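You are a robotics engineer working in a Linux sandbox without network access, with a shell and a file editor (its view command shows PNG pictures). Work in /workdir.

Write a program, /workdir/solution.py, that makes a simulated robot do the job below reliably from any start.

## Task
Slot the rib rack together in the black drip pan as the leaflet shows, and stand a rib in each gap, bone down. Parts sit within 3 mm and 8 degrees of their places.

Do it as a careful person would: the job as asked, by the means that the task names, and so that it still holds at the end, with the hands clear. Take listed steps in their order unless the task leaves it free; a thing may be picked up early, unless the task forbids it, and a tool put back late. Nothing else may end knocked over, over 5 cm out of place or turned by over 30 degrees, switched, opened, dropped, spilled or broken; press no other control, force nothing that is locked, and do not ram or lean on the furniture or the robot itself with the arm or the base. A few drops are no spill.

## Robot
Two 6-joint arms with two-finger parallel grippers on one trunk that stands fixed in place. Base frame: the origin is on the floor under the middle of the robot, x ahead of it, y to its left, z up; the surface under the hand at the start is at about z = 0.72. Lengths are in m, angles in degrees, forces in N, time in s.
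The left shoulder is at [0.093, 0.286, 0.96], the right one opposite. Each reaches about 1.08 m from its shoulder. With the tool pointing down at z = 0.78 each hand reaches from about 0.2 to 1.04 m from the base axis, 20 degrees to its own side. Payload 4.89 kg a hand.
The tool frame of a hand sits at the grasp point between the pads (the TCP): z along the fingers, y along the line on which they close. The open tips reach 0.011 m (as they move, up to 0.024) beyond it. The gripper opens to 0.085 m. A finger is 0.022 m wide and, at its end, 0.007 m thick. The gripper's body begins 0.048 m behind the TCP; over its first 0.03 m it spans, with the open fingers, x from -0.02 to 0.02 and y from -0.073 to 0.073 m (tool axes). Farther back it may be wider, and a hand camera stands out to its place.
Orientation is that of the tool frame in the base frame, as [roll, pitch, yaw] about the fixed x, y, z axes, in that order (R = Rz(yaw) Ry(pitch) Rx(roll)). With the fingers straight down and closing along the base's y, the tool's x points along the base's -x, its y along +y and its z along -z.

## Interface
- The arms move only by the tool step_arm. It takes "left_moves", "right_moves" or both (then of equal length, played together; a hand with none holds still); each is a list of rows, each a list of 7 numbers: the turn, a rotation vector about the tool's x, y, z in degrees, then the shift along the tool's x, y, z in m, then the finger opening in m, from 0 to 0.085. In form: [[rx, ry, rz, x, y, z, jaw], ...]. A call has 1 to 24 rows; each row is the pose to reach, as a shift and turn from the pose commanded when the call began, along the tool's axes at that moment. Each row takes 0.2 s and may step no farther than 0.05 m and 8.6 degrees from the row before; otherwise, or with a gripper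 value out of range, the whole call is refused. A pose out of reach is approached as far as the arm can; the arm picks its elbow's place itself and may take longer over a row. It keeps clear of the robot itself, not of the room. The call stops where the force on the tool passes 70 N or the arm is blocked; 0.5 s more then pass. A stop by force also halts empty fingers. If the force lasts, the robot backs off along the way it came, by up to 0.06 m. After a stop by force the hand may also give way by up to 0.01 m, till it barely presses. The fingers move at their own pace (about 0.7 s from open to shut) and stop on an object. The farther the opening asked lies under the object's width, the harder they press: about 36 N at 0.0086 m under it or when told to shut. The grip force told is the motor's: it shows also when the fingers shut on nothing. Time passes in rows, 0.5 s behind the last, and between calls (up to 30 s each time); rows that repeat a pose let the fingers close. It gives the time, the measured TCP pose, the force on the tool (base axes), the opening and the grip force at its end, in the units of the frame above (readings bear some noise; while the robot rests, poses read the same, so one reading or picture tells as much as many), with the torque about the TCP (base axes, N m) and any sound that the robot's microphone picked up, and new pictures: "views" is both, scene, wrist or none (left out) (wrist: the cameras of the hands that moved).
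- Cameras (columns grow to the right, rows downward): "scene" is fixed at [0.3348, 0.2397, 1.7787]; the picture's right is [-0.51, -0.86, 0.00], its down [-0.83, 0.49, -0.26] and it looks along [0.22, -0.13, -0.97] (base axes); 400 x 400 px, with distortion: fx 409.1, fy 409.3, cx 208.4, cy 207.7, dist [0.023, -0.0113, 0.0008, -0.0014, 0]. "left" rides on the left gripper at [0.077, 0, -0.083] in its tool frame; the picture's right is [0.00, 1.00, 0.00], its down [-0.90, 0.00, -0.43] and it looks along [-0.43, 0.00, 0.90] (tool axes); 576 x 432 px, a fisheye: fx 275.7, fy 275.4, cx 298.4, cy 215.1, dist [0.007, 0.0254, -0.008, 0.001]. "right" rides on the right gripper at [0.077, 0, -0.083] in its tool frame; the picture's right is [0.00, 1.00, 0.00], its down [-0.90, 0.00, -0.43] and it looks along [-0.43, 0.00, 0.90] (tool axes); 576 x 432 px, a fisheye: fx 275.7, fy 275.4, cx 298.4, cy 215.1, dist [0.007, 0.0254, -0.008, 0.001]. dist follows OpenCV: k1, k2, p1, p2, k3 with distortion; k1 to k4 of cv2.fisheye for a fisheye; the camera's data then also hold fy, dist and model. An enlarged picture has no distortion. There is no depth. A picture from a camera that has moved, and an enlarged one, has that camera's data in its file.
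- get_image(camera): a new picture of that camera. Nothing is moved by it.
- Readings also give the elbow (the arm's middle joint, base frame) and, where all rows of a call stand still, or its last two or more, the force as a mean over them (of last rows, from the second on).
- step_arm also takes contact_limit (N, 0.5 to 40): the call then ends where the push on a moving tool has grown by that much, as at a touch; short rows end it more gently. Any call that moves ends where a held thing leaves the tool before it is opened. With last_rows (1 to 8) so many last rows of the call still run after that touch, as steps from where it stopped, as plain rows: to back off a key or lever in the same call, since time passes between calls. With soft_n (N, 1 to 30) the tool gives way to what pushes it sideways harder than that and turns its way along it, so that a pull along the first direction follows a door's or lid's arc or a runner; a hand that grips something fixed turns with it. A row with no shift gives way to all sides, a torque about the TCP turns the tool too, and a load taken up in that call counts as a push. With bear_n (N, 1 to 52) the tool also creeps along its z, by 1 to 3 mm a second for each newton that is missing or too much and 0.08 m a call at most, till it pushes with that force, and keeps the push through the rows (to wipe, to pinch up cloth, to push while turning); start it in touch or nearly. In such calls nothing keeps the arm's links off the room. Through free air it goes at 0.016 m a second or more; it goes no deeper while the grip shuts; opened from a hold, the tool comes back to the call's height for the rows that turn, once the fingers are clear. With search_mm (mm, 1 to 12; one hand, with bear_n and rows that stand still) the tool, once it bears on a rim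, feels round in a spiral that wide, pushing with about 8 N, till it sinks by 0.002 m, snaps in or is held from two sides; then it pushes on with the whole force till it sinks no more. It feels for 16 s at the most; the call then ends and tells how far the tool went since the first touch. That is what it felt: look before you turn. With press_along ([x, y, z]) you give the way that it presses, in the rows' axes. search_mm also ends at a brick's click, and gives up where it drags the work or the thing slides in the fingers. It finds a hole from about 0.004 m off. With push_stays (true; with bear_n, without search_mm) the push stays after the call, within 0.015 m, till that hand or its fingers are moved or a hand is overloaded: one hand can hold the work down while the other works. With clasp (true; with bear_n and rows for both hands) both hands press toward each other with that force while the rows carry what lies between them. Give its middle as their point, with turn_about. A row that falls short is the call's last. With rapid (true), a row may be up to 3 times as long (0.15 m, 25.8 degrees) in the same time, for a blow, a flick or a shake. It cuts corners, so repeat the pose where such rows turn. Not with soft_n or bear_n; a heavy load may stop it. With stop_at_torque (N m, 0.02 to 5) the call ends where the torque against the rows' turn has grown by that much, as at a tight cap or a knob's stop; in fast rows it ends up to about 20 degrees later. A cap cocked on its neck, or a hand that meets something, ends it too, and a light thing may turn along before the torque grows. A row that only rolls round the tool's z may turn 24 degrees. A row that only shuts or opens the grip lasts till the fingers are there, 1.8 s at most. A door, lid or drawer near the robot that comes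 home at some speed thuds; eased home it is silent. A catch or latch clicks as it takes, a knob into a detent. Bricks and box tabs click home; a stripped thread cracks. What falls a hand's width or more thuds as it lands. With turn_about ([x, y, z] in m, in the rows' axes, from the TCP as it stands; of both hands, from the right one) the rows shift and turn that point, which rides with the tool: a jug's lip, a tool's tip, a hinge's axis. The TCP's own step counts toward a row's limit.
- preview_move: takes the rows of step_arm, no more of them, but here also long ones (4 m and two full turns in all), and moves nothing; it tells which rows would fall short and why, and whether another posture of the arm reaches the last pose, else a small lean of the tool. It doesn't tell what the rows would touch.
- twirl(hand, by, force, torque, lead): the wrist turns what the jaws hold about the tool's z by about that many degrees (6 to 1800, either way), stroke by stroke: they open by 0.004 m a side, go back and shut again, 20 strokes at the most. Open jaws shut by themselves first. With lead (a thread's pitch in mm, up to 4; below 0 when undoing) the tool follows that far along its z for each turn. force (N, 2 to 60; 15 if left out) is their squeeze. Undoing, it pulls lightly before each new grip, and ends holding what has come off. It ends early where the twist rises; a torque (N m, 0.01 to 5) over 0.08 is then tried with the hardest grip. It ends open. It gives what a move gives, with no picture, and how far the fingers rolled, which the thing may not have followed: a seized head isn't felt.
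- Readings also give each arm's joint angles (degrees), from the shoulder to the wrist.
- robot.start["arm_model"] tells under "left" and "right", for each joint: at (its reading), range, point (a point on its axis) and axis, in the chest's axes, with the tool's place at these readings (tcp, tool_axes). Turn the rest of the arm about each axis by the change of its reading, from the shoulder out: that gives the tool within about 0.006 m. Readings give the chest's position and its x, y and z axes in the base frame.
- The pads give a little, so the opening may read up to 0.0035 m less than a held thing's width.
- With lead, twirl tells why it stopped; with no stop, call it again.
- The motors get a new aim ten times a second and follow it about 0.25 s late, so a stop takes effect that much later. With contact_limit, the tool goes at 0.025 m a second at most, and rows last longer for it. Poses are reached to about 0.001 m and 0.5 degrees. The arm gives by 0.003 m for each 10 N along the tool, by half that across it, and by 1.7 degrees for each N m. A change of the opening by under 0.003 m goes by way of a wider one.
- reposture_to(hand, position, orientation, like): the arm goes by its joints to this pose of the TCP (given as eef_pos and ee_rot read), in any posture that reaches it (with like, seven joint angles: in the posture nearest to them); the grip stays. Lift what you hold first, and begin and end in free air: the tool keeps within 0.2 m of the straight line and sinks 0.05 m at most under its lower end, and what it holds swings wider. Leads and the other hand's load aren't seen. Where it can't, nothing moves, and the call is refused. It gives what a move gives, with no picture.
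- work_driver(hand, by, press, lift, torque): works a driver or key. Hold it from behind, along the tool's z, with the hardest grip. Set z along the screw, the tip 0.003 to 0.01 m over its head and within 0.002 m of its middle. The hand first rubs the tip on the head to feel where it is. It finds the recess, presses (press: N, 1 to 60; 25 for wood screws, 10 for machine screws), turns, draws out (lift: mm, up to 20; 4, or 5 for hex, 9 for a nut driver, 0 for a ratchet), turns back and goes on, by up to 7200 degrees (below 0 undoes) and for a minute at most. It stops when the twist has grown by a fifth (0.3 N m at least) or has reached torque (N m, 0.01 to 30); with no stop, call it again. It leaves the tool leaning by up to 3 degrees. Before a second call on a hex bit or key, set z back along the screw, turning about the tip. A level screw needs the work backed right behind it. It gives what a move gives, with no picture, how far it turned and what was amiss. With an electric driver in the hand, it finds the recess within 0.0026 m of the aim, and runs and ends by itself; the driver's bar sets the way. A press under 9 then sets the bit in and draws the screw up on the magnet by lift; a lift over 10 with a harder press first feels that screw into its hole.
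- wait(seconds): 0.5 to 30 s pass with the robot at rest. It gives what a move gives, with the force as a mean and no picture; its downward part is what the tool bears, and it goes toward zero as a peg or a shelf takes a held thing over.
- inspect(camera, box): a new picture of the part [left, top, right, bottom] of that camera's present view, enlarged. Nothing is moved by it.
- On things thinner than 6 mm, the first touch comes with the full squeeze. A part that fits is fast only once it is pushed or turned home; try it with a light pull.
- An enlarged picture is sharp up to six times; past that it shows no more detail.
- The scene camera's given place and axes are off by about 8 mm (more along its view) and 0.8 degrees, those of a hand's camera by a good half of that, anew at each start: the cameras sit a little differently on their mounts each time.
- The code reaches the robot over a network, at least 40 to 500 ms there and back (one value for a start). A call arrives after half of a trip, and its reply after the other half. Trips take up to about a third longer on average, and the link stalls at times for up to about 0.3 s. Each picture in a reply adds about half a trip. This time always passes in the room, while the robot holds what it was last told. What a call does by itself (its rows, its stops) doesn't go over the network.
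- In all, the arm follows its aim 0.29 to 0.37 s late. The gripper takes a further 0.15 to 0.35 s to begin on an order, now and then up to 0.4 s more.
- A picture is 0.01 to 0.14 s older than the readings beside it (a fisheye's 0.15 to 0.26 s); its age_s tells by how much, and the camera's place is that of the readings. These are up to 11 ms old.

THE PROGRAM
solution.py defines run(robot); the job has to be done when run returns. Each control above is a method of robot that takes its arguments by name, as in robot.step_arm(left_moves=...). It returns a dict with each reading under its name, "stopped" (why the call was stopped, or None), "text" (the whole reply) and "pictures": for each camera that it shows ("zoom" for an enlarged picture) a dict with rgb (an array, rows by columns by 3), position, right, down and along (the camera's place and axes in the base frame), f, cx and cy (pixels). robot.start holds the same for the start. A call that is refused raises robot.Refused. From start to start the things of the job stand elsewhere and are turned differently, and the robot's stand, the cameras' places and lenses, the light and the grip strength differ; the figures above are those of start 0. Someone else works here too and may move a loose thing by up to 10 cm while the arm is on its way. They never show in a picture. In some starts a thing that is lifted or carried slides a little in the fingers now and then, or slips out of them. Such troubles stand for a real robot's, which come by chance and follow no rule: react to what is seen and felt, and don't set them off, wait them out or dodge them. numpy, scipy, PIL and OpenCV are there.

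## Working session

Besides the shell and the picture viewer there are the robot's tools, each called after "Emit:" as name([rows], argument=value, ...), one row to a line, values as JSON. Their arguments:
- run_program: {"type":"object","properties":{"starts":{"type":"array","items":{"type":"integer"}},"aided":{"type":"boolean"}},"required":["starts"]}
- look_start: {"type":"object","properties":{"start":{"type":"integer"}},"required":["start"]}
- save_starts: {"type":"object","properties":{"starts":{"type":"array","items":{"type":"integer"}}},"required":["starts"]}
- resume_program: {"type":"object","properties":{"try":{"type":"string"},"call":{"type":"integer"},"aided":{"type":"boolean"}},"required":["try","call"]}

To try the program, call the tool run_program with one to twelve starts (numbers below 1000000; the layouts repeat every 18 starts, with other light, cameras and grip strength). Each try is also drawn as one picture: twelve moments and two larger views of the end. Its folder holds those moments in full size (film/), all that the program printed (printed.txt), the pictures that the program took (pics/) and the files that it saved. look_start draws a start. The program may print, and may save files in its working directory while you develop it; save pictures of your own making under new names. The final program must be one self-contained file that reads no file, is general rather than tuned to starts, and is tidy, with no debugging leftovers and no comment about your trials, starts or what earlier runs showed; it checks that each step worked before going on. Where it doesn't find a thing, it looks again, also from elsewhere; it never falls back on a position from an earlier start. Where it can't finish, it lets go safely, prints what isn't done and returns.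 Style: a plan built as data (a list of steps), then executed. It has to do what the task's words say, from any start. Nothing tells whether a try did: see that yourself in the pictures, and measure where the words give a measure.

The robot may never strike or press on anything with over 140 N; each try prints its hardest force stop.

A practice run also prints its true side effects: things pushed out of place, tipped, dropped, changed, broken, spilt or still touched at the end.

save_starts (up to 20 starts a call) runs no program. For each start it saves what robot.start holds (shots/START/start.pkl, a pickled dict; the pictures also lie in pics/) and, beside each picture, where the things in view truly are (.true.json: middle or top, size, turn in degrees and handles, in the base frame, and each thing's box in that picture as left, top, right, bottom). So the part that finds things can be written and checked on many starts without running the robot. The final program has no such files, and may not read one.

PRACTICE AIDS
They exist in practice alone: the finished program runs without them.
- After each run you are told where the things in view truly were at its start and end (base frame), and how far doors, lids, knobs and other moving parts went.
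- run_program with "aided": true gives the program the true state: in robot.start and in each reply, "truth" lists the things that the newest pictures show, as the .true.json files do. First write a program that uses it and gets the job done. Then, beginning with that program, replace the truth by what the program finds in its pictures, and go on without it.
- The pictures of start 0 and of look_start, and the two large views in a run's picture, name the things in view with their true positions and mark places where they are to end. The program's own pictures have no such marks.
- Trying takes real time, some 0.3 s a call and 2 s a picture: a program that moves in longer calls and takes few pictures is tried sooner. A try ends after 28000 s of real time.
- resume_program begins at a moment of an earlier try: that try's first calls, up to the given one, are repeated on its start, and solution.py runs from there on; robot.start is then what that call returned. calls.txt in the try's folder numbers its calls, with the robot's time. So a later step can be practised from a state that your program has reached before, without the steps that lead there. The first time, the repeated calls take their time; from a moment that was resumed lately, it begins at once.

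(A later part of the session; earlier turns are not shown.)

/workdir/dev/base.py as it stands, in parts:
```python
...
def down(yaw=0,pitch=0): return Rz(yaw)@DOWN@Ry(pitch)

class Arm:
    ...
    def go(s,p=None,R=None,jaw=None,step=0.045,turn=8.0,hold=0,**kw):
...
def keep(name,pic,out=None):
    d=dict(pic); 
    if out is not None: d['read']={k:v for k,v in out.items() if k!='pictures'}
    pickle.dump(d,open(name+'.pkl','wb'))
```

Emit:
run_program(starts=[0], aided=true)

```text
start 0: the program ran to its end; ended at 13 s after 18 calls; force stops 0; side effects: none; picture: runs/003_start0/film.png
truly, at the start (base frame, m): long slotted rail middle [0.68, 0.251, 0.746], turned 2.0 degrees; long slotted rail middle [0.678, 0.286, 0.746], turned 2.0 degrees; divider plate middle [0.601, 0.318, 0.76], turned 2.0 degrees; divider plate middle [0.753, 0.324, 0.76], turned 2.0 degrees; divider plate middle [0.6, 0.353, 0.76], turned 2.0 degrees; divider plate middle [0.752, 0.359, 0.76], turned 2.0 degrees; divider plate middle [0.598, 0.388, 0.76], turned 2.0 degrees; rubbed beef rib middle [0.6, -0.238, 0.75], turned -92.0 degrees; rubbed beef rib middle [0.67, -0.243, 0.75], turned -97.0 degrees; rubbed beef rib middle [0.74, -0.248, 0.75], turned -93.0 degrees; rubbed beef rib middle [0.809, -0.253, 0.75], turned -96.0 degrees; grooved plate stand middle [0.677, 0.321, 0.73], turned -88.0 degrees; white rib tray middle [0.705, -0.245, 0.727], turned -94.0 degrees; black drip pan middle [0.71, 0.043, 0.732], turned -90.0 degrees; glaze cup middle [0.63, -0.396, 0.735], turned -90.0 degrees; slaw cup middle [0.75, -0.396, 0.735], turned -90.0 degrees
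truly, at the end (base frame, m): long slotted rail middle [0.68, 0.251, 0.746], turned 2.0 degrees; long slotted rail middle [0.678, 0.286, 0.746], turned 2.0 degrees; divider plate middle [0.601, 0.318, 0.76], turned 2.0 degrees; divider plate middle [0.753, 0.324, 0.76], turned 2.0 degrees; divider plate middle [0.6, 0.353, 0.76], turned 2.0 degrees; divider plate middle [0.752, 0.359, 0.76], turned 2.0 degrees; divider plate middle [0.598, 0.388, 0.76], turned 2.0 degrees; rubbed beef rib middle [0.6, -0.238, 0.75], turned -92.0 degrees; rubbed beef rib middle [0.67, -0.243, 0.75], turned -97.0 degrees; rubbed beef rib middle [0.74, -0.248, 0.75], turned -93.0 degrees; rubbed beef rib middle [0.809, -0.253, 0.75], turned -96.0 degrees; grooved plate stand middle [0.677, 0.321, 0.73], turned -88.0 degrees; black drip pan middle [0.71, 0.043, 0.732], turned -90.0 degrees; glaze cup middle [0.63, -0.396, 0.735], turned -90.0 degrees; rib rack leaflet middle [1.013, 0.118, 0.853], turned -108.0 degrees; brown takeaway box left lid wing middle [0.577, -0.593, 0.721], turned to 0.0 degrees (shut 90.0, open 0.0)
truly, parts that move: brown takeaway box left lid wing turns from 90 (shut) to 0 (open) degrees: 0 at the start, 0 to 0 on the way, 0 at the end; brown takeaway box lid flap turns from 90 (shut) to 0 (open) degrees: 0 at the start, 0 to 0 on the way, 0 at the end
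1, 0.96]
chest axes: [[1.0, -0.0001, 0.0], [0.0001, 1.0, 0.0], [0.0, 0.0, 1.0]]
clock: 4.6
left_eef_pos: [0.8003, 0.1389, 0.9999]
left_ee_rot: [-180.0, 19.8, -180.0]
left_force: [-0.3, -0.9, 0.1]
left_torque: [0.02, 0.01, -0.01]
left_width: 0.0854
left_grasp_force: 0.1
left_joint angles: [12.3, 33.6, 0.0, 74.1, 127.1, 94.2, 11.6]
left_elbow: [0.2895, 0.3601, 1.3141]
right_eef_pos: [0.4991, -0.4003, 1.0505]
right_ee_rot: [180.0, 0.0, 180.0]
right_force: [-0.4, 0.5, 1.0]
right_torque: [0.02, 0.01, 0.0]
right_width: 0.0852
right_grasp_force: 0.1
right_joint angles: [-15.2, -8.6, 0.0, 111.5, 102.9, 90.0, -15.2]
right_elbow: [0.0019, -0.3984, 1.3814]
left joints allow a turn about the tool's z of: [180.0, -160.0]
chest position: [0.0001, -0.0001, 0.96]
chest axes: [[1.0, -0.0002, 0.0], [0.0002, 1.0, -0.0001], [0.0, 0.0001, 1.0]]
taken
1.53 times; it has an f, cx and cy of its own {'position': array([0.7003, 0.1388, 1.0516]), 'right': array([-0.001 ,  1.    , -0.0013]), 'down': array([0.7022, 0.0017, 0.7119]), 'along': array([ 7.119e-01, -1.000e-04, -7.022e-01]), 'f': 420.7, 'cx': 283.9, 'cy': 190.1, 'age_s': 0.246, 'rgb': (576, 576, 3)}
5.43 times; it has an f, cx and cy of its own {'position': array([0.7004, 0.1388, 1.0516]), 'right': array([-0.0012,  1.    , -0.0015]), 'down': array([0.7022, 0.002 , 0.712 ]), 'along': array([ 7.120e-01, -1.000e-04, -7.022e-01]), 'f': 1498.2, 'cx': 566.9, 'cy': 158.0, 'age_s': 0.236, 'rgb': (576, 576, 3)}
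5.41 times; it has an f, cx and cy of its own {'position': array([0.7004, 0.1389, 1.0516]), 'right': array([-0.0013,  1.    , -0.0016]), 'down': array([0.7021, 0.0021, 0.7121]), 'along': array([ 7.121e-01, -1.000e-04, -7.021e-01]), 'f': 1492.9, 'cx': -9.1, 'cy': 157.8, 'age_s': 0.226, 'rgb': (576, 576, 3)}
clock: 12.6
left_eef_pos: [0.6806, 0.1997, 0.9197]
left_ee_rot: [179.9, 0.3, -90.2]
left_force: [0.9, 0.3, -0.6]
left_torque: [0.01, 0.01, -0.01]
left_width: 0.0854
left_grasp_force: 0.0
left_joint angles: [7.9, 27.3, 0.0, 89.2, 116.4, 90.2, 97.7]
left_elbow: [0.2504, 0.3888, 1.3369]
right_eef_pos: [0.4991, -0.4003, 1.0506]
right_ee_rot: [180.0, 0.0, 180.0]
right_force: [-0.2, 0.3, 0.1]
right_torque: [0.0, 0.0, 0.01]
right_width: 0.0852
right_grasp_force: 0.1
right_joint angles: [-15.2, -8.6, 0.0, 111.5, 102.9, 90.0, -15.2]
right_elbow: [0.0019, -0.3984, 1.3814]
left joints allow a turn about the tool's z of: [270.0, -70.0]
chest position: [0.0, -0.0001, 0.96]
chest axes: [[1.0, 0.0, 0.0], [0.0, 1.0, 0.0], [0.0, 0.0, 1.0]]
```

```bash
cd /workdir; ls runs/003_start0 runs/003_start0/pics; cat runs/003_start0/calls.txt | head -30
```

```text
runs/003_start0:
calls.txt
film
film.png
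pics
printed.txt
solution.py

runs/003_start0/pics:
000_left.json
000_left.png
000_right.json
000_right.png
000_scene.json
000_scene.png
003_left.json
003_left.png
004_zoom.json
004_zoom.png
005_zoom.json
005_zoom.png
006_zoom.json
006_zoom.png
007_zoom.json
007_zoom.png
009_zoom.json
009_zoom.png
010_zoom.json
010_zoom.png
011_zoom.json
011_zoom.png
012_zoom.json
012_zoom.png
013_zoom.json
013_zoom.png
014_left.json
014_left.png
015_zoom.json
015_zoom.png
016_left.json
016_left.png
017_zoom.json
017_zoom.png
018_left.json
018_left.png
020_zoom.json
020_zoom.png
1 2.1 s step_arm
2 4.6 s step_arm
3 4.6 s get_image
4 4.7 s inspect
5 4.8 s inspect
6 4.9 s inspect
7 5.0 s inspect
8 5.1 s inspect
9 5.2 s inspect
10 5.3 s inspect
11 5.4 s inspect
12 5.5 s inspect
13 7.0 s step_arm
14 7.1 s inspect
15 9.4 s step_arm
16 9.5 s inspect
17 12.6 s step_arm
18 12.7 s inspect
```

View /workdir/runs/003_start0/film.png

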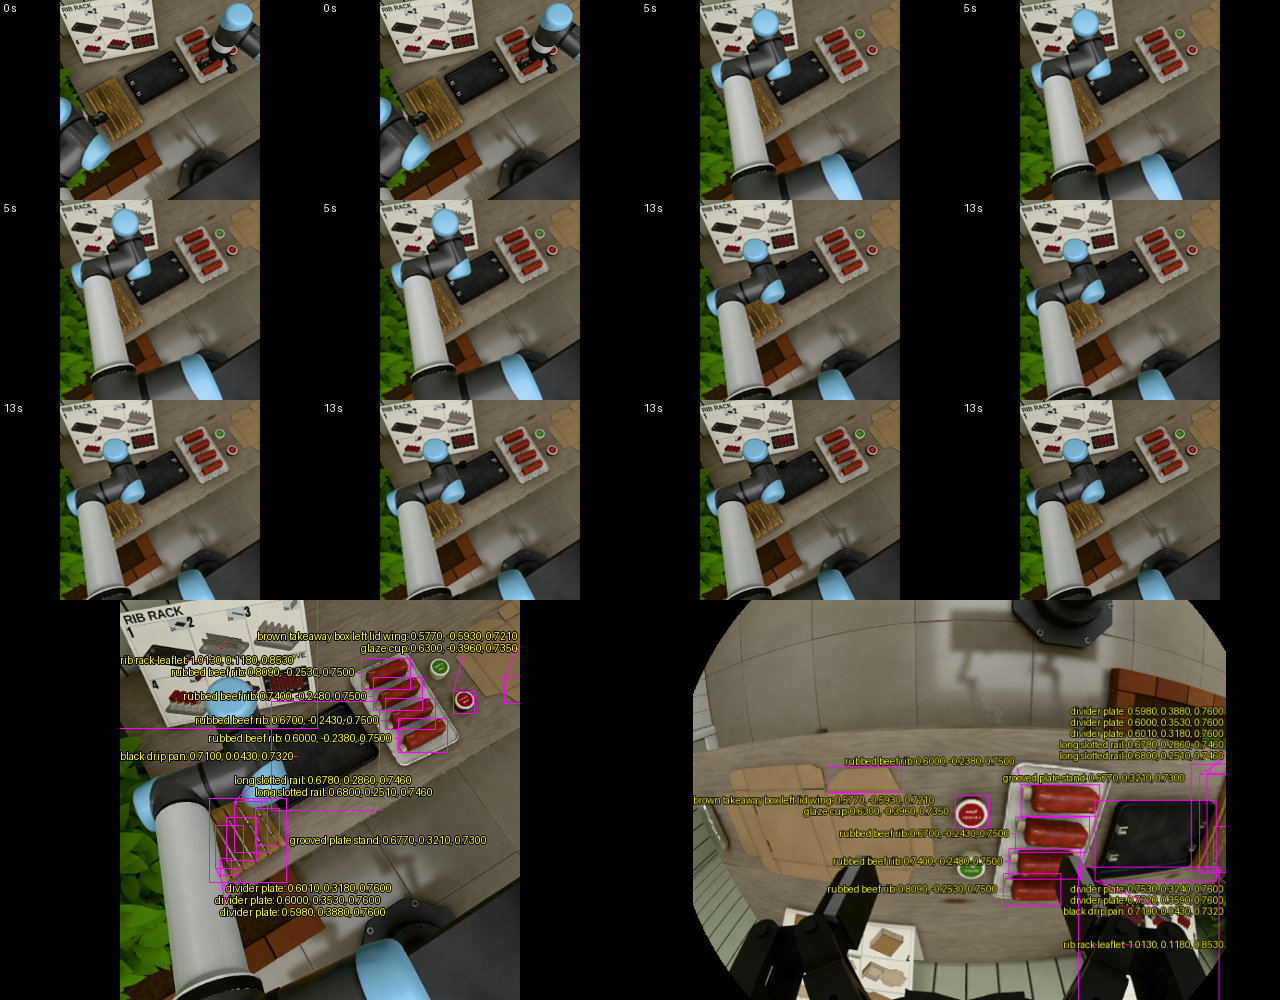

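```bash
cd /workdir; cat > dev/mont.py <<'E'
import sys
from PIL import Image
out=sys.argv[1]; cols=int(sys.argv[2]); fs=sys.argv[3:]
ims=[]
for f in fs:
    rot=f.endswith(':r')
    im=Image.open(f[:-2] if rot else f).convert('RGB')
    ims.append(im.rotate(180) if rot else im)
w=max(i.width for i in ims); h=max(i.height for i in ims)
W=Image.new('RGB',(w*cols,h*((len(ims)+cols-1)//cols)))
for k,i in enumerate(ims): W.paste(i,((k%cols)*w,(k//cols)*h))
W.save(out)
E
P=runs/003_start0/pics; python3 dev/mont.py pics/m.png 2 $P/003_left.png:r $P/004_zoom.png:r $P/006_zoom.png:r $P/005_zoom.png:r;  python3 dev/mont.py pics/m2.png 3 $P/014_left.png $P/016_left.png $P/018_left.png $P/015_zoom.png $P/017_zoom.png $P/020_zoom.png
```

```text
(no output)
```

View /workdir/pics/m.png

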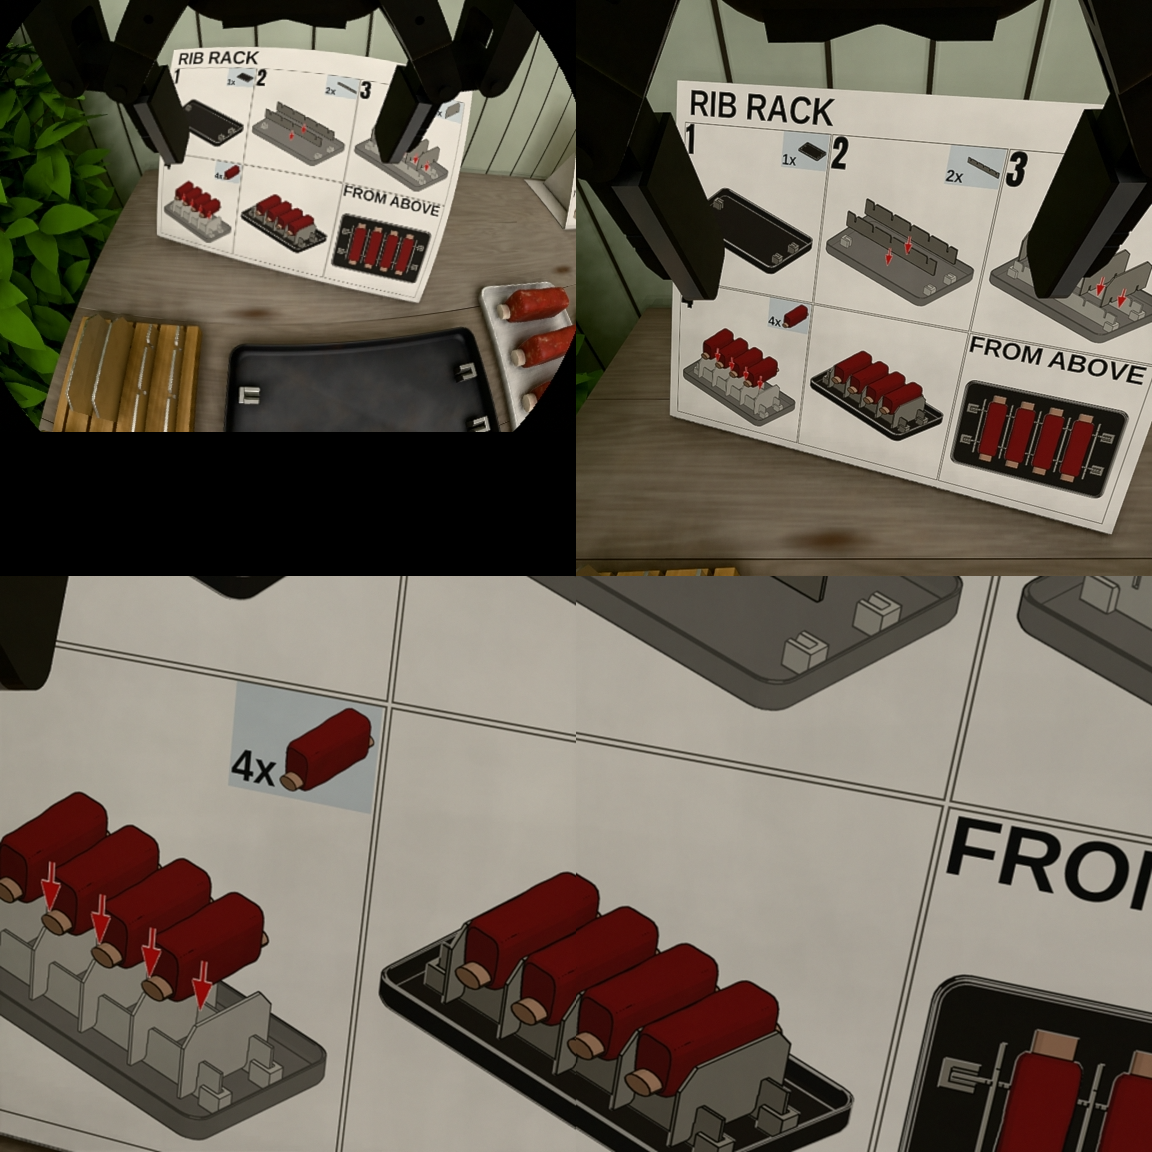

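View /workdir/pics/m2.png

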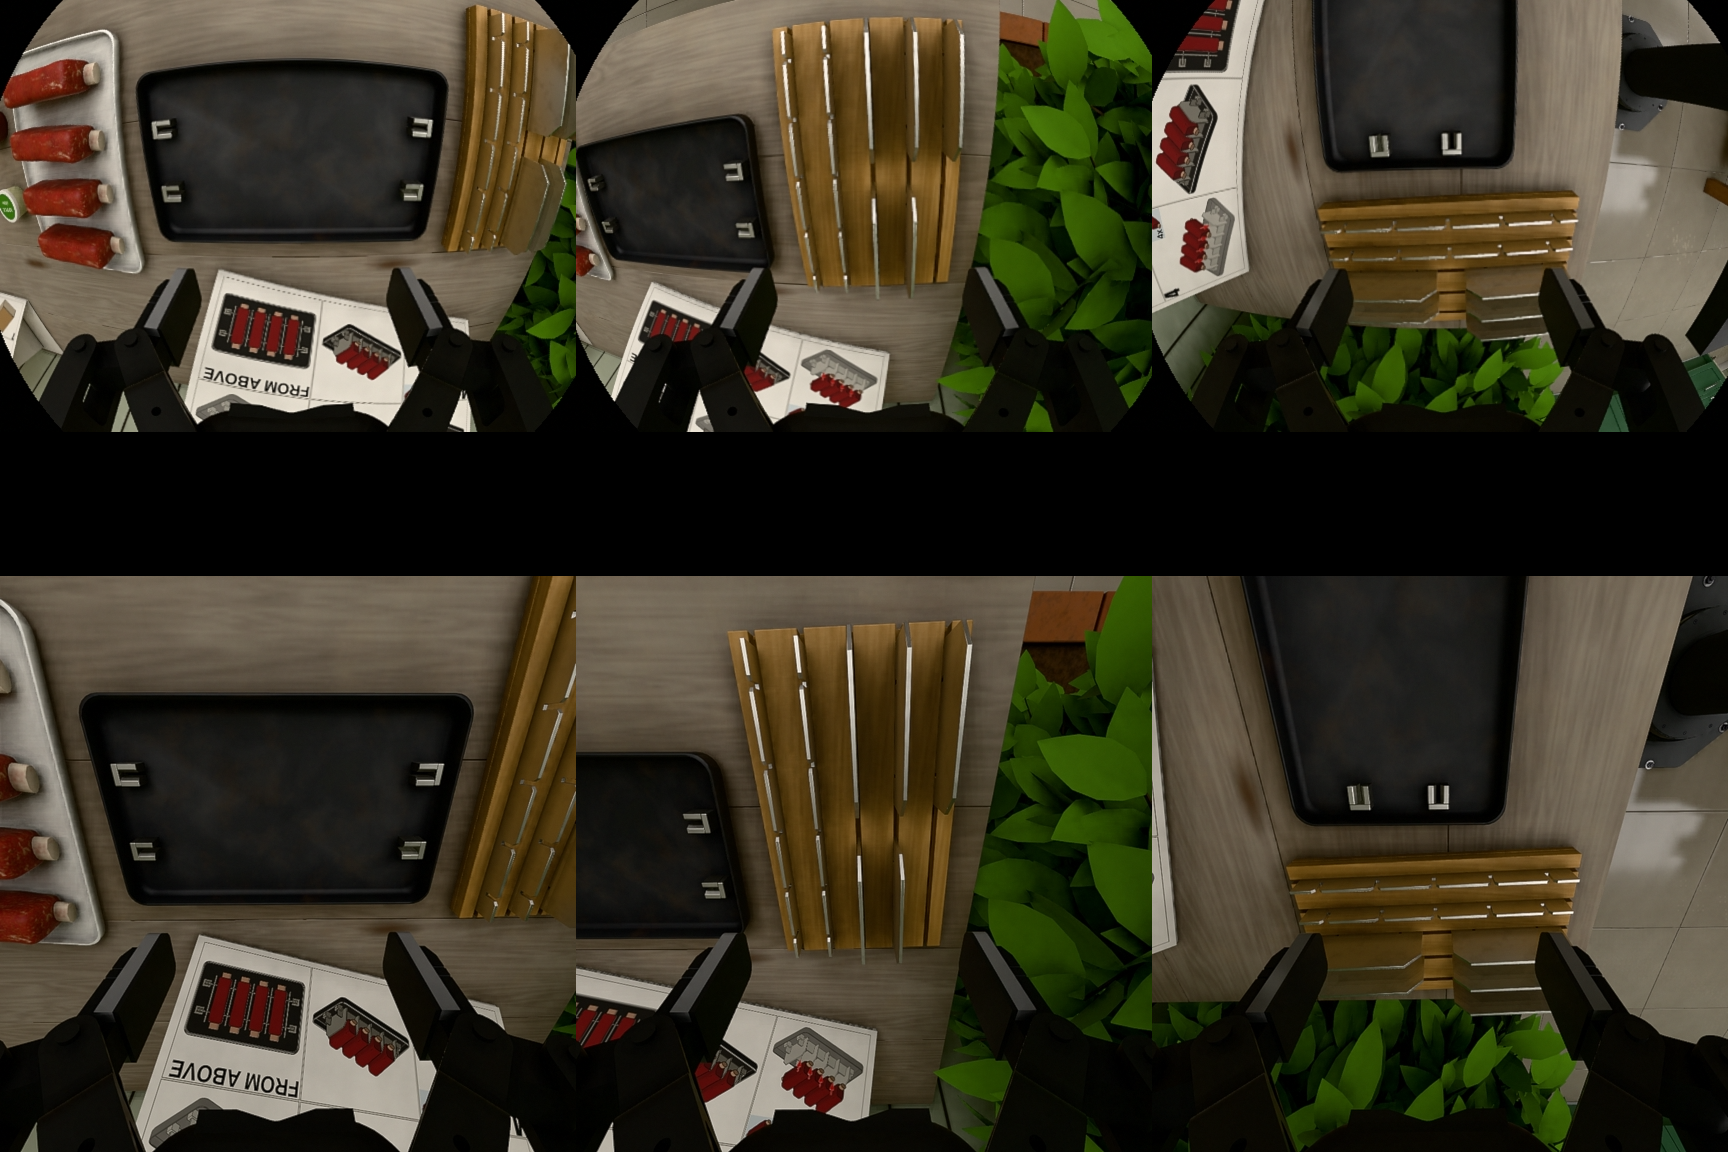

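```bash
cd /workdir; cat >> dev/base.py <<'E'
def project(pic,P):
    d=np.atleast_2d(P)-pic['position']
    x,y,z=d@pic['right'],d@pic['down'],d@pic['along']
    a,b=x/z,y/z
    fy=pic.get('fy',pic['f'])
    if pic.get('model')=='fisheye':
        r=np.hypot(x,y); t=np.arctan2(r,z); k=pic['dist']
        td=t*(1+k[0]*t**2+k[1]*t**4+k[2]*t**6+k[3]*t**8); s=td/np.maximum(r,1e-9); a,b=x*s,y*s
    elif pic.get('model')=='radial':
        k=pic['dist']; r2=a*a+b*b; s=1+k[0]*r2+k[1]*r2*r2+k[4]*r2**3
        a,b=a*s+2*k[2]*a*b+k[3]*(r2+2*a*a),b*s+k[2]*(r2+2*b*b)+2*k[3]*a*b
    return np.stack([pic['cx']+pic['f']*a,pic['cy']+fy*b],1)
def zoom_at(robot,cam,pic,P,half):
    u,v=project(pic,P)[0]
    box=[int(max(0,u-half)),int(max(0,v-half)),int(min(575,u+half)),int(min(431,v+half))]
    return robot.inspect(camera=cam,box=box)['pictures']['zoom']
E
cat > dev/e2.py <<'E'
def run(robot):
    L=Arm(robot,'left'); R=Arm(robot,'right')
    o=R.go([0.5,-0.4,1.05])
    o=L.go([0.80,0.06,1.03],down(0,-25),views='wrist'); pic=o['pictures']['left']
    for P in ([1.04,0.12,0.92],[1.0,0.0,0.92]):
        zoom_at(robot,'left',pic,P,50)
    # clips
    o=L.go([0.72,0.17,0.9],down(0,0))
    o=L.go([0.72,0.17,0.80],down(0,0),views='wrist'); pic=o['pictures']['left']
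    zoom_at(robot,'left',pic,[0.675,0.175,0.74],48)
    zoom_at(robot,'left',pic,[0.745,0.175,0.74],48)
    o=L.go([0.675,0.10,0.80],down(90,0),views='wrist'); pic=o['pictures']['left']
    zoom_at(robot,'left',pic,[0.675,0.175,0.74],48)
    zoom_at(robot,'left',pic,[0.68,0.251,0.755],48)
    o=L.go([0.675,0.10,0.9],down(90,0))
    # rail
    o=L.go([0.68,0.251,0.85],down(2,0),jaw=0.022,views='wrist')
    o=L.go([0.68,0.251,0.79],views='wrist')
    o=L.go([0.68,0.251,0.768],views='wrist',contact_limit=8); print(o['text'])
    o=L.go(jaw=0.0,views='wrist'); print(o['text'])
    o=L.go([0.68,0.251,0.80],step=0.01,views='wrist'); print(o['text'])
    o=L.go([0.68,0.251,0.95],views='wrist'); print(o['text'])
    o=L.go([0.68,0.1,0.95],views='wrist'); print(o['text'])
    o=R.go([0.68,-0.14,0.93],down(90,-60),views='wrist'); pic=o['pictures']['right']; print(o['text'])
    keep('r0',zoom_at(robot,'right',pic,[0.68,0.1,0.93],150))
    for i,x in enumerate((0.56,0.63,0.68,0.73,0.80)):
        keep(f'r{i+1}',zoom_at(robot,'right',pic,[x,0.1,0.93],48))
    o=L.go([0.68,0.251,0.95])
    o=L.go([0.68,0.251,0.80])
    o=L.go([0.68,0.251,0.768],contact_limit=8); print(o['text'])
    o=L.go(jaw=0.022)
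    o=L.go([0.68,0.251,0.85])
    o=L.go([0.598,0.388,0.85],views='wrist')
    o=L.go([0.598,0.388,0.79],views='wrist',contact_limit=8)
    o=L.go(jaw=0.0,views='wrist'); print(o['text'])
    o=L.go([0.598,0.388,0.95],views='wrist')
    o=L.go([0.68,0.1,0.95],views='wrist'); print(o['text'])
    keep('d0',zoom_at(robot,'right',pic,[0.68,0.1,0.93],90))
    for i,x in enumerate((0.645,0.715)):
        keep(f'd{i+1}',zoom_at(robot,'right',pic,[x,0.1,0.92],48))
    keep('d3',zoom_at(robot,'right',pic,[0.68,0.1,0.95],48))
    o=L.go(R=down(90,0),views='wrist')
    keep('g0',zoom_at(robot,'right',pic,[0.68,0.1,0.98],90))
E
cat dev/base.py dev/e2.py > solution.py
```

```text
(no output)
```

Emit:
run_program(starts=[0], aided=true)

```text
start 0: the program ran to its end; ended at 51 s after 42 calls; force stops 0; side effects: rr divider4 is still touched; picture: runs/004_start0/film.png
truly, at the start (base frame, m): long slotted rail middle [0.68, 0.251, 0.746], turned 2.0 degrees; long slotted rail middle [0.678, 0.286, 0.746], turned 2.0 degrees; divider plate middle [0.601, 0.318, 0.76], turned 2.0 degrees; divider plate middle [0.753, 0.324, 0.76], turned 2.0 degrees; divider plate middle [0.6, 0.353, 0.76], turned 2.0 degrees; divider plate middle [0.752, 0.359, 0.76], turned 2.0 degrees; divider plate middle [0.598, 0.388, 0.76], turned 2.0 degrees; rubbed beef rib middle [0.6, -0.238, 0.75], turned -92.0 degrees; rubbed beef rib middle [0.67, -0.243, 0.75], turned -97.0 degrees; rubbed beef rib middle [0.74, -0.248, 0.75], turned -93.0 degrees; rubbed beef rib middle [0.809, -0.253, 0.75], turned -96.0 degrees; grooved plate stand middle [0.677, 0.321, 0.73], turned -88.0 degrees; white rib tray middle [0.705, -0.245, 0.727], turned -94.0 degrees; black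 drip pan middle [0.71, 0.043, 0.732], turned -90.0 degrees; glaze cup middle [0.63, -0.396, 0.735], turned -90.0 degrees; slaw cup middle [0.75, -0.396, 0.735], turned -90.0 degrees
truly, at the end (base frame, m): long slotted rail middle [0.679, 0.25, 0.746], turned 2.0 degrees; long slotted rail middle [0.678, 0.286, 0.746], turned 2.0 degrees; divider plate middle [0.601, 0.318, 0.76], turned 2.0 degrees; divider plate middle [0.753, 0.324, 0.76], turned 2.0 degrees; divider plate middle [0.6, 0.353, 0.76], turned 2.0 degrees; divider plate middle [0.752, 0.359, 0.76], turned 2.0 degrees; divider plate middle [0.68, 0.101, 0.919], turned 90.0 degrees; rubbed beef rib middle [0.6, -0.238, 0.75], turned -92.0 degrees; rubbed beef rib middle [0.67, -0.243, 0.75], turned -97.0 degrees; rubbed beef rib middle [0.74, -0.248, 0.75], turned -93.0 degrees; rubbed beef rib middle [0.809, -0.253, 0.75], turned -96.0 degrees; white rib tray middle [0.705, -0.245, 0.727], turned -94.0 degrees; black drip pan middle [0.71, 0.043, 0.732], turned -90.0 degrees; grooved plate stand middle [0.677, 0.321, 0.73], turned -88.0 degrees; glaze cup middle [0.63, -0.396, 0.735], turned -90.0 degrees; slaw cup middle [0.75, -0.396, 0.735], turned -90.0 degrees
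truly, parts that move: brown takeaway box left lid wing turns from 90 (shut) to 0 (open) degrees: 0 at the start, 0 to 0 on the way, 0 at the end; brown takeaway box lid flap turns from 90 (shut) to 0 (open) degrees: 0 at the start, 0 to 0 on the way, 0 at the end
, 0.251, 0.7804]
left_ee_rot: [179.9, 0.1, -178.0]
left_force: [0.9, 0.5, -1.9]
left_torque: [-0.01, 0.01, -0.01]
left_width: 0.0028
left_grasp_force: 31.6
left_joint angles: [3.2, 36.5, 0.0, 99.0, 135.6, 90.1, 5.3]
left_elbow: [0.3136, 0.4007, 1.301]
right_eef_pos: [0.6799, -0.1398, 0.9289]
right_ee_rot: [-179.4, 60.1, -89.7]
right_force: [0.2, 0.0, 0.6]
right_torque: [0.01, 0.0, -0.03]
right_width: 0.0852
right_grasp_force: 0.0
right_joint angles: [-5.9, 30.5, 0.0, 101.1, 122.0, 30.4, -101.4]
right_elbow: [0.275, -0.4342, 1.3273]
left joints allow a turn about the tool's z of: [180.0, -170.0]
chest position: [0.0002, -0.0, 0.96]
chest axes: [[1.0, 0.0, -0.0002], [0.0, 1.0, -0.0001], [0.0002, 0.0001, 1.0]]
stopped in row 1 (left hand): the force on the tool changed by as much as was asked; the commanded pose now lies on the row's line, as far along as the tool got
clock: 41.9
left_eef_pos: [0.5975, 0.3871, 0.792]
left_ee_rot: [179.9, 0.1, -178.0]
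left_force: [-0.5, 0.8, 0.3]
left_mean force: [0.14, 0.35, -0.28]
left_torque: [0.05, -0.01, 0.01]
left_width: 0.0028
left_grasp_force: 31.2
left_joint angles: [-10.9, 25.4, 0.0, 117.0, 142.6, 90.1, -8.9]
left_elbow: [0.2432, 0.4463, 1.346]
right_eef_pos: [0.6795, -0.1399, 0.9291]
right_ee_rot: [-179.4, 60.1, -89.7]
right_force: [0.4, 0.2, 0.9]
right_mean force: [0.03, 0.12, -0.11]
right_torque: [0.01, -0.05, 0.0]
right_width: 0.0852
right_grasp_force: 0.3
right_joint angles: [-5.9, 30.5, 0.0, 101.1, 122.0, 30.4, -101.4]
right_elbow: [0.275, -0.4342, 1.3273]
left joints allow a turn about the tool's z of: [160.0, -180.0]
the left forearm leant on something, up to 7 N
chest position: [-0.0001, -0.0003, 0.96]
chest axes: [[1.0, 0.0, 0.0002], [0.0, 1.0, 0.0002], [-0.0002, -0.0002, 1.0]]
clock: 46.5
left_eef_pos: [0.6822, 0.1004, 0.9519]
left_ee_rot: [179.9, 0.1, -178.0]
left_force: [0.4, -0.1, -2.1]
left_torque: [-0.03, -0.02, -0.03]
left_width: 0.0028
left_grasp_force: 30.6
left_joint angles: [16.2, 30.7, 0.0, 79.0, 109.7, 90.1, 18.2]
left_elbow: [0.2636, 0.3558, 1.3267]
right_eef_pos: [0.6797, -0.1399, 0.9291]
right_ee_rot: [-179.4, 60.1, -89.7]
right_force: [0.6, 1.2, -0.4]
right_torque: [0.0, -0.01, 0.05]
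right_width: 0.0852
right_grasp_force: 0.1
right_joint angles: [-5.9, 30.5, 0.0, 101.1, 121.9, 30.4, -101.4]
right_elbow: [0.275, -0.4342, 1.3273]
left joints allow a turn about the tool's z of: [190.0, -150.0]
chest position: [0.0, -0.0001, 0.96]
chest axes: [[1.0, 0.0, 0.0], [0.0, 1.0, 0.0], [0.0, 0.0, 1.0]]
```

```bash
cd /workdir; ls runs/004_start0 runs/004_start0/pics/*.png; grep -v -e '^right' -e chest -e joint -e elbow runs/004_start0/printed.txt
```

```text
runs/004_start0/pics/000_left.png
runs/004_start0/pics/000_right.png
runs/004_start0/pics/000_scene.png
runs/004_start0/pics/002_left.png
runs/004_start0/pics/003_zoom.png
runs/004_start0/pics/004_zoom.png
runs/004_start0/pics/007_left.png
runs/004_start0/pics/008_zoom.png
runs/004_start0/pics/009_zoom.png
runs/004_start0/pics/010_left.png
runs/004_start0/pics/012_zoom.png
runs/004_start0/pics/013_zoom.png
runs/004_start0/pics/015_left.png
runs/004_start0/pics/016_left.png
runs/004_start0/pics/018_left.png
runs/004_start0/pics/019_left.png
runs/004_start0/pics/020_left.png
runs/004_start0/pics/021_left.png
runs/004_start0/pics/023_left.png
runs/004_start0/pics/024_right.png
runs/004_start0/pics/026_zoom.png
runs/004_start0/pics/027_zoom.png
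runs/004_start0/pics/028_zoom.png
runs/004_start0/pics/029_zoom.png
runs/004_start0/pics/030_zoom.png
runs/004_start0/pics/031_zoom.png
runs/004_start0/pics/038_left.png
runs/004_start0/pics/039_left.png
runs/004_start0/pics/041_left.png
runs/004_start0/pics/042_left.png
runs/004_start0/pics/043_left.png
runs/004_start0/pics/045_zoom.png
runs/004_start0/pics/046_zoom.png
runs/004_start0/pics/047_zoom.png
runs/004_start0/pics/048_zoom.png
runs/004_start0/pics/049_left.png
runs/004_start0/pics/050_zoom.png

runs/004_start0:
calls.txt
d0.pkl
d1.pkl
d2.pkl
d3.pkl
film
film.png
g0.pkl
pics
printed.txt
r0.pkl
r1.pkl
r2.pkl
r3.pkl
r4.pkl
r5.pkl
solution.py
clock: 18.5
left_eef_pos: [0.6798, 0.2503, 0.7681]
left_ee_rot: [179.9, 0.2, -178.0]
left_force: [-0.1, 0.0, 0.1]
left_torque: [0.03, 0.02, 0.0]
left_width: 0.0224
left_grasp_force: 0.0
clock: 20.1
left_eef_pos: [0.6798, 0.2504, 0.7681]
left_ee_rot: [179.9, 0.2, -177.9]
left_force: [0.3, 0.8, -0.8]
left_mean force: [-0.04, 0.23, 0.44]
left_torque: [0.05, -0.19, 0.09]
left_width: 0.0028
left_grasp_force: 31.5
clock: 21.6
left_eef_pos: [0.6801, 0.2513, 0.7998]
left_ee_rot: [179.9, 0.1, -178.0]
left_force: [0.4, 0.2, -2.4]
left_torque: [-0.01, -0.01, 0.0]
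left_width: 0.0028
left_grasp_force: 31.4
clock: 23.1
left_eef_pos: [0.6799, 0.251, 0.951]
left_ee_rot: [179.9, 0.1, -178.0]
left_force: [-0.3, -0.2, -1.2]
left_torque: [0.02, 0.01, 0.03]
left_width: 0.0028
left_grasp_force: 31.9
clock: 24.7
left_eef_pos: [0.6796, 0.0999, 0.9505]
left_ee_rot: [179.9, 0.1, -178.0]
left_force: [0.9, -0.5, -2.1]
left_torque: [-0.02, 0.0, 0.0]
left_width: 0.0028
left_grasp_force: 31.5
clock: 28.2
left_eef_pos: [0.6797, 0.1009, 0.9506]
left_ee_rot: [179.9, 0.2, -178.0]
left_force: [0.1, 0.5, -3.0]
left_torque: [-0.01, -0.01, -0.01]
left_width: 0.0028
left_grasp_force: 31.3
clock: 33.5
left_eef_pos: [0.6798, 0.251, 0.7804]
left_ee_rot: [179.9, 0.1, -178.0]
left_force: [0.9, 0.5, -1.9]
left_torque: [-0.01, 0.01, -0.01]
left_width: 0.0028
left_grasp_force: 31.6
stopped in row 1 (left hand): the force on the tool changed by as much as was asked; the commanded pose now lies on the row's line, as far along as the tool got
clock: 41.9
left_eef_pos: [0.5975, 0.3871, 0.792]
left_ee_rot: [179.9, 0.1, -178.0]
left_force: [-0.5, 0.8, 0.3]
left_mean force: [0.14, 0.35, -0.28]
left_torque: [0.05, -0.01, 0.01]
left_width: 0.0028
left_grasp_force: 31.2
the left forearm leant on something, up to 7 N
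clock: 46.5
left_eef_pos: [0.6822, 0.1004, 0.9519]
left_ee_rot: [179.9, 0.1, -178.0]
left_force: [0.4, -0.1, -2.1]
left_torque: [-0.03, -0.02, -0.03]
left_width: 0.0028
left_grasp_force: 30.6
```

```bash
cd /workdir; P=runs/004_start0/pics; python3 dev/mont.py pics/m.png 3 $P/003_zoom.png:r $P/004_zoom.png:r $P/007_left.png $P/008_zoom.png $P/009_zoom.png $P/012_zoom.png;  python3 dev/mont.py pics/m2.png 3 $P/013_zoom.png $P/015_left.png $P/018_left.png $P/019_left.png $P/021_left.png $P/023_left.png;  python3 dev/mont.py pics/m3.png 3 $P/026_zoom.png:r $P/027_zoom.png:r $P/028_zoom.png:r $P/029_zoom.png:r $P/030_zoom.png:r $P/031_zoom.png:r; python3 dev/mont.py pics/m4.png 3 $P/045_zoom.png:r $P/046_zoom.png:r $P/047_zoom.png:r $P/048_zoom.png:r $P/050_zoom.png:r $P/043_left.png
```

```text
(no output)
```

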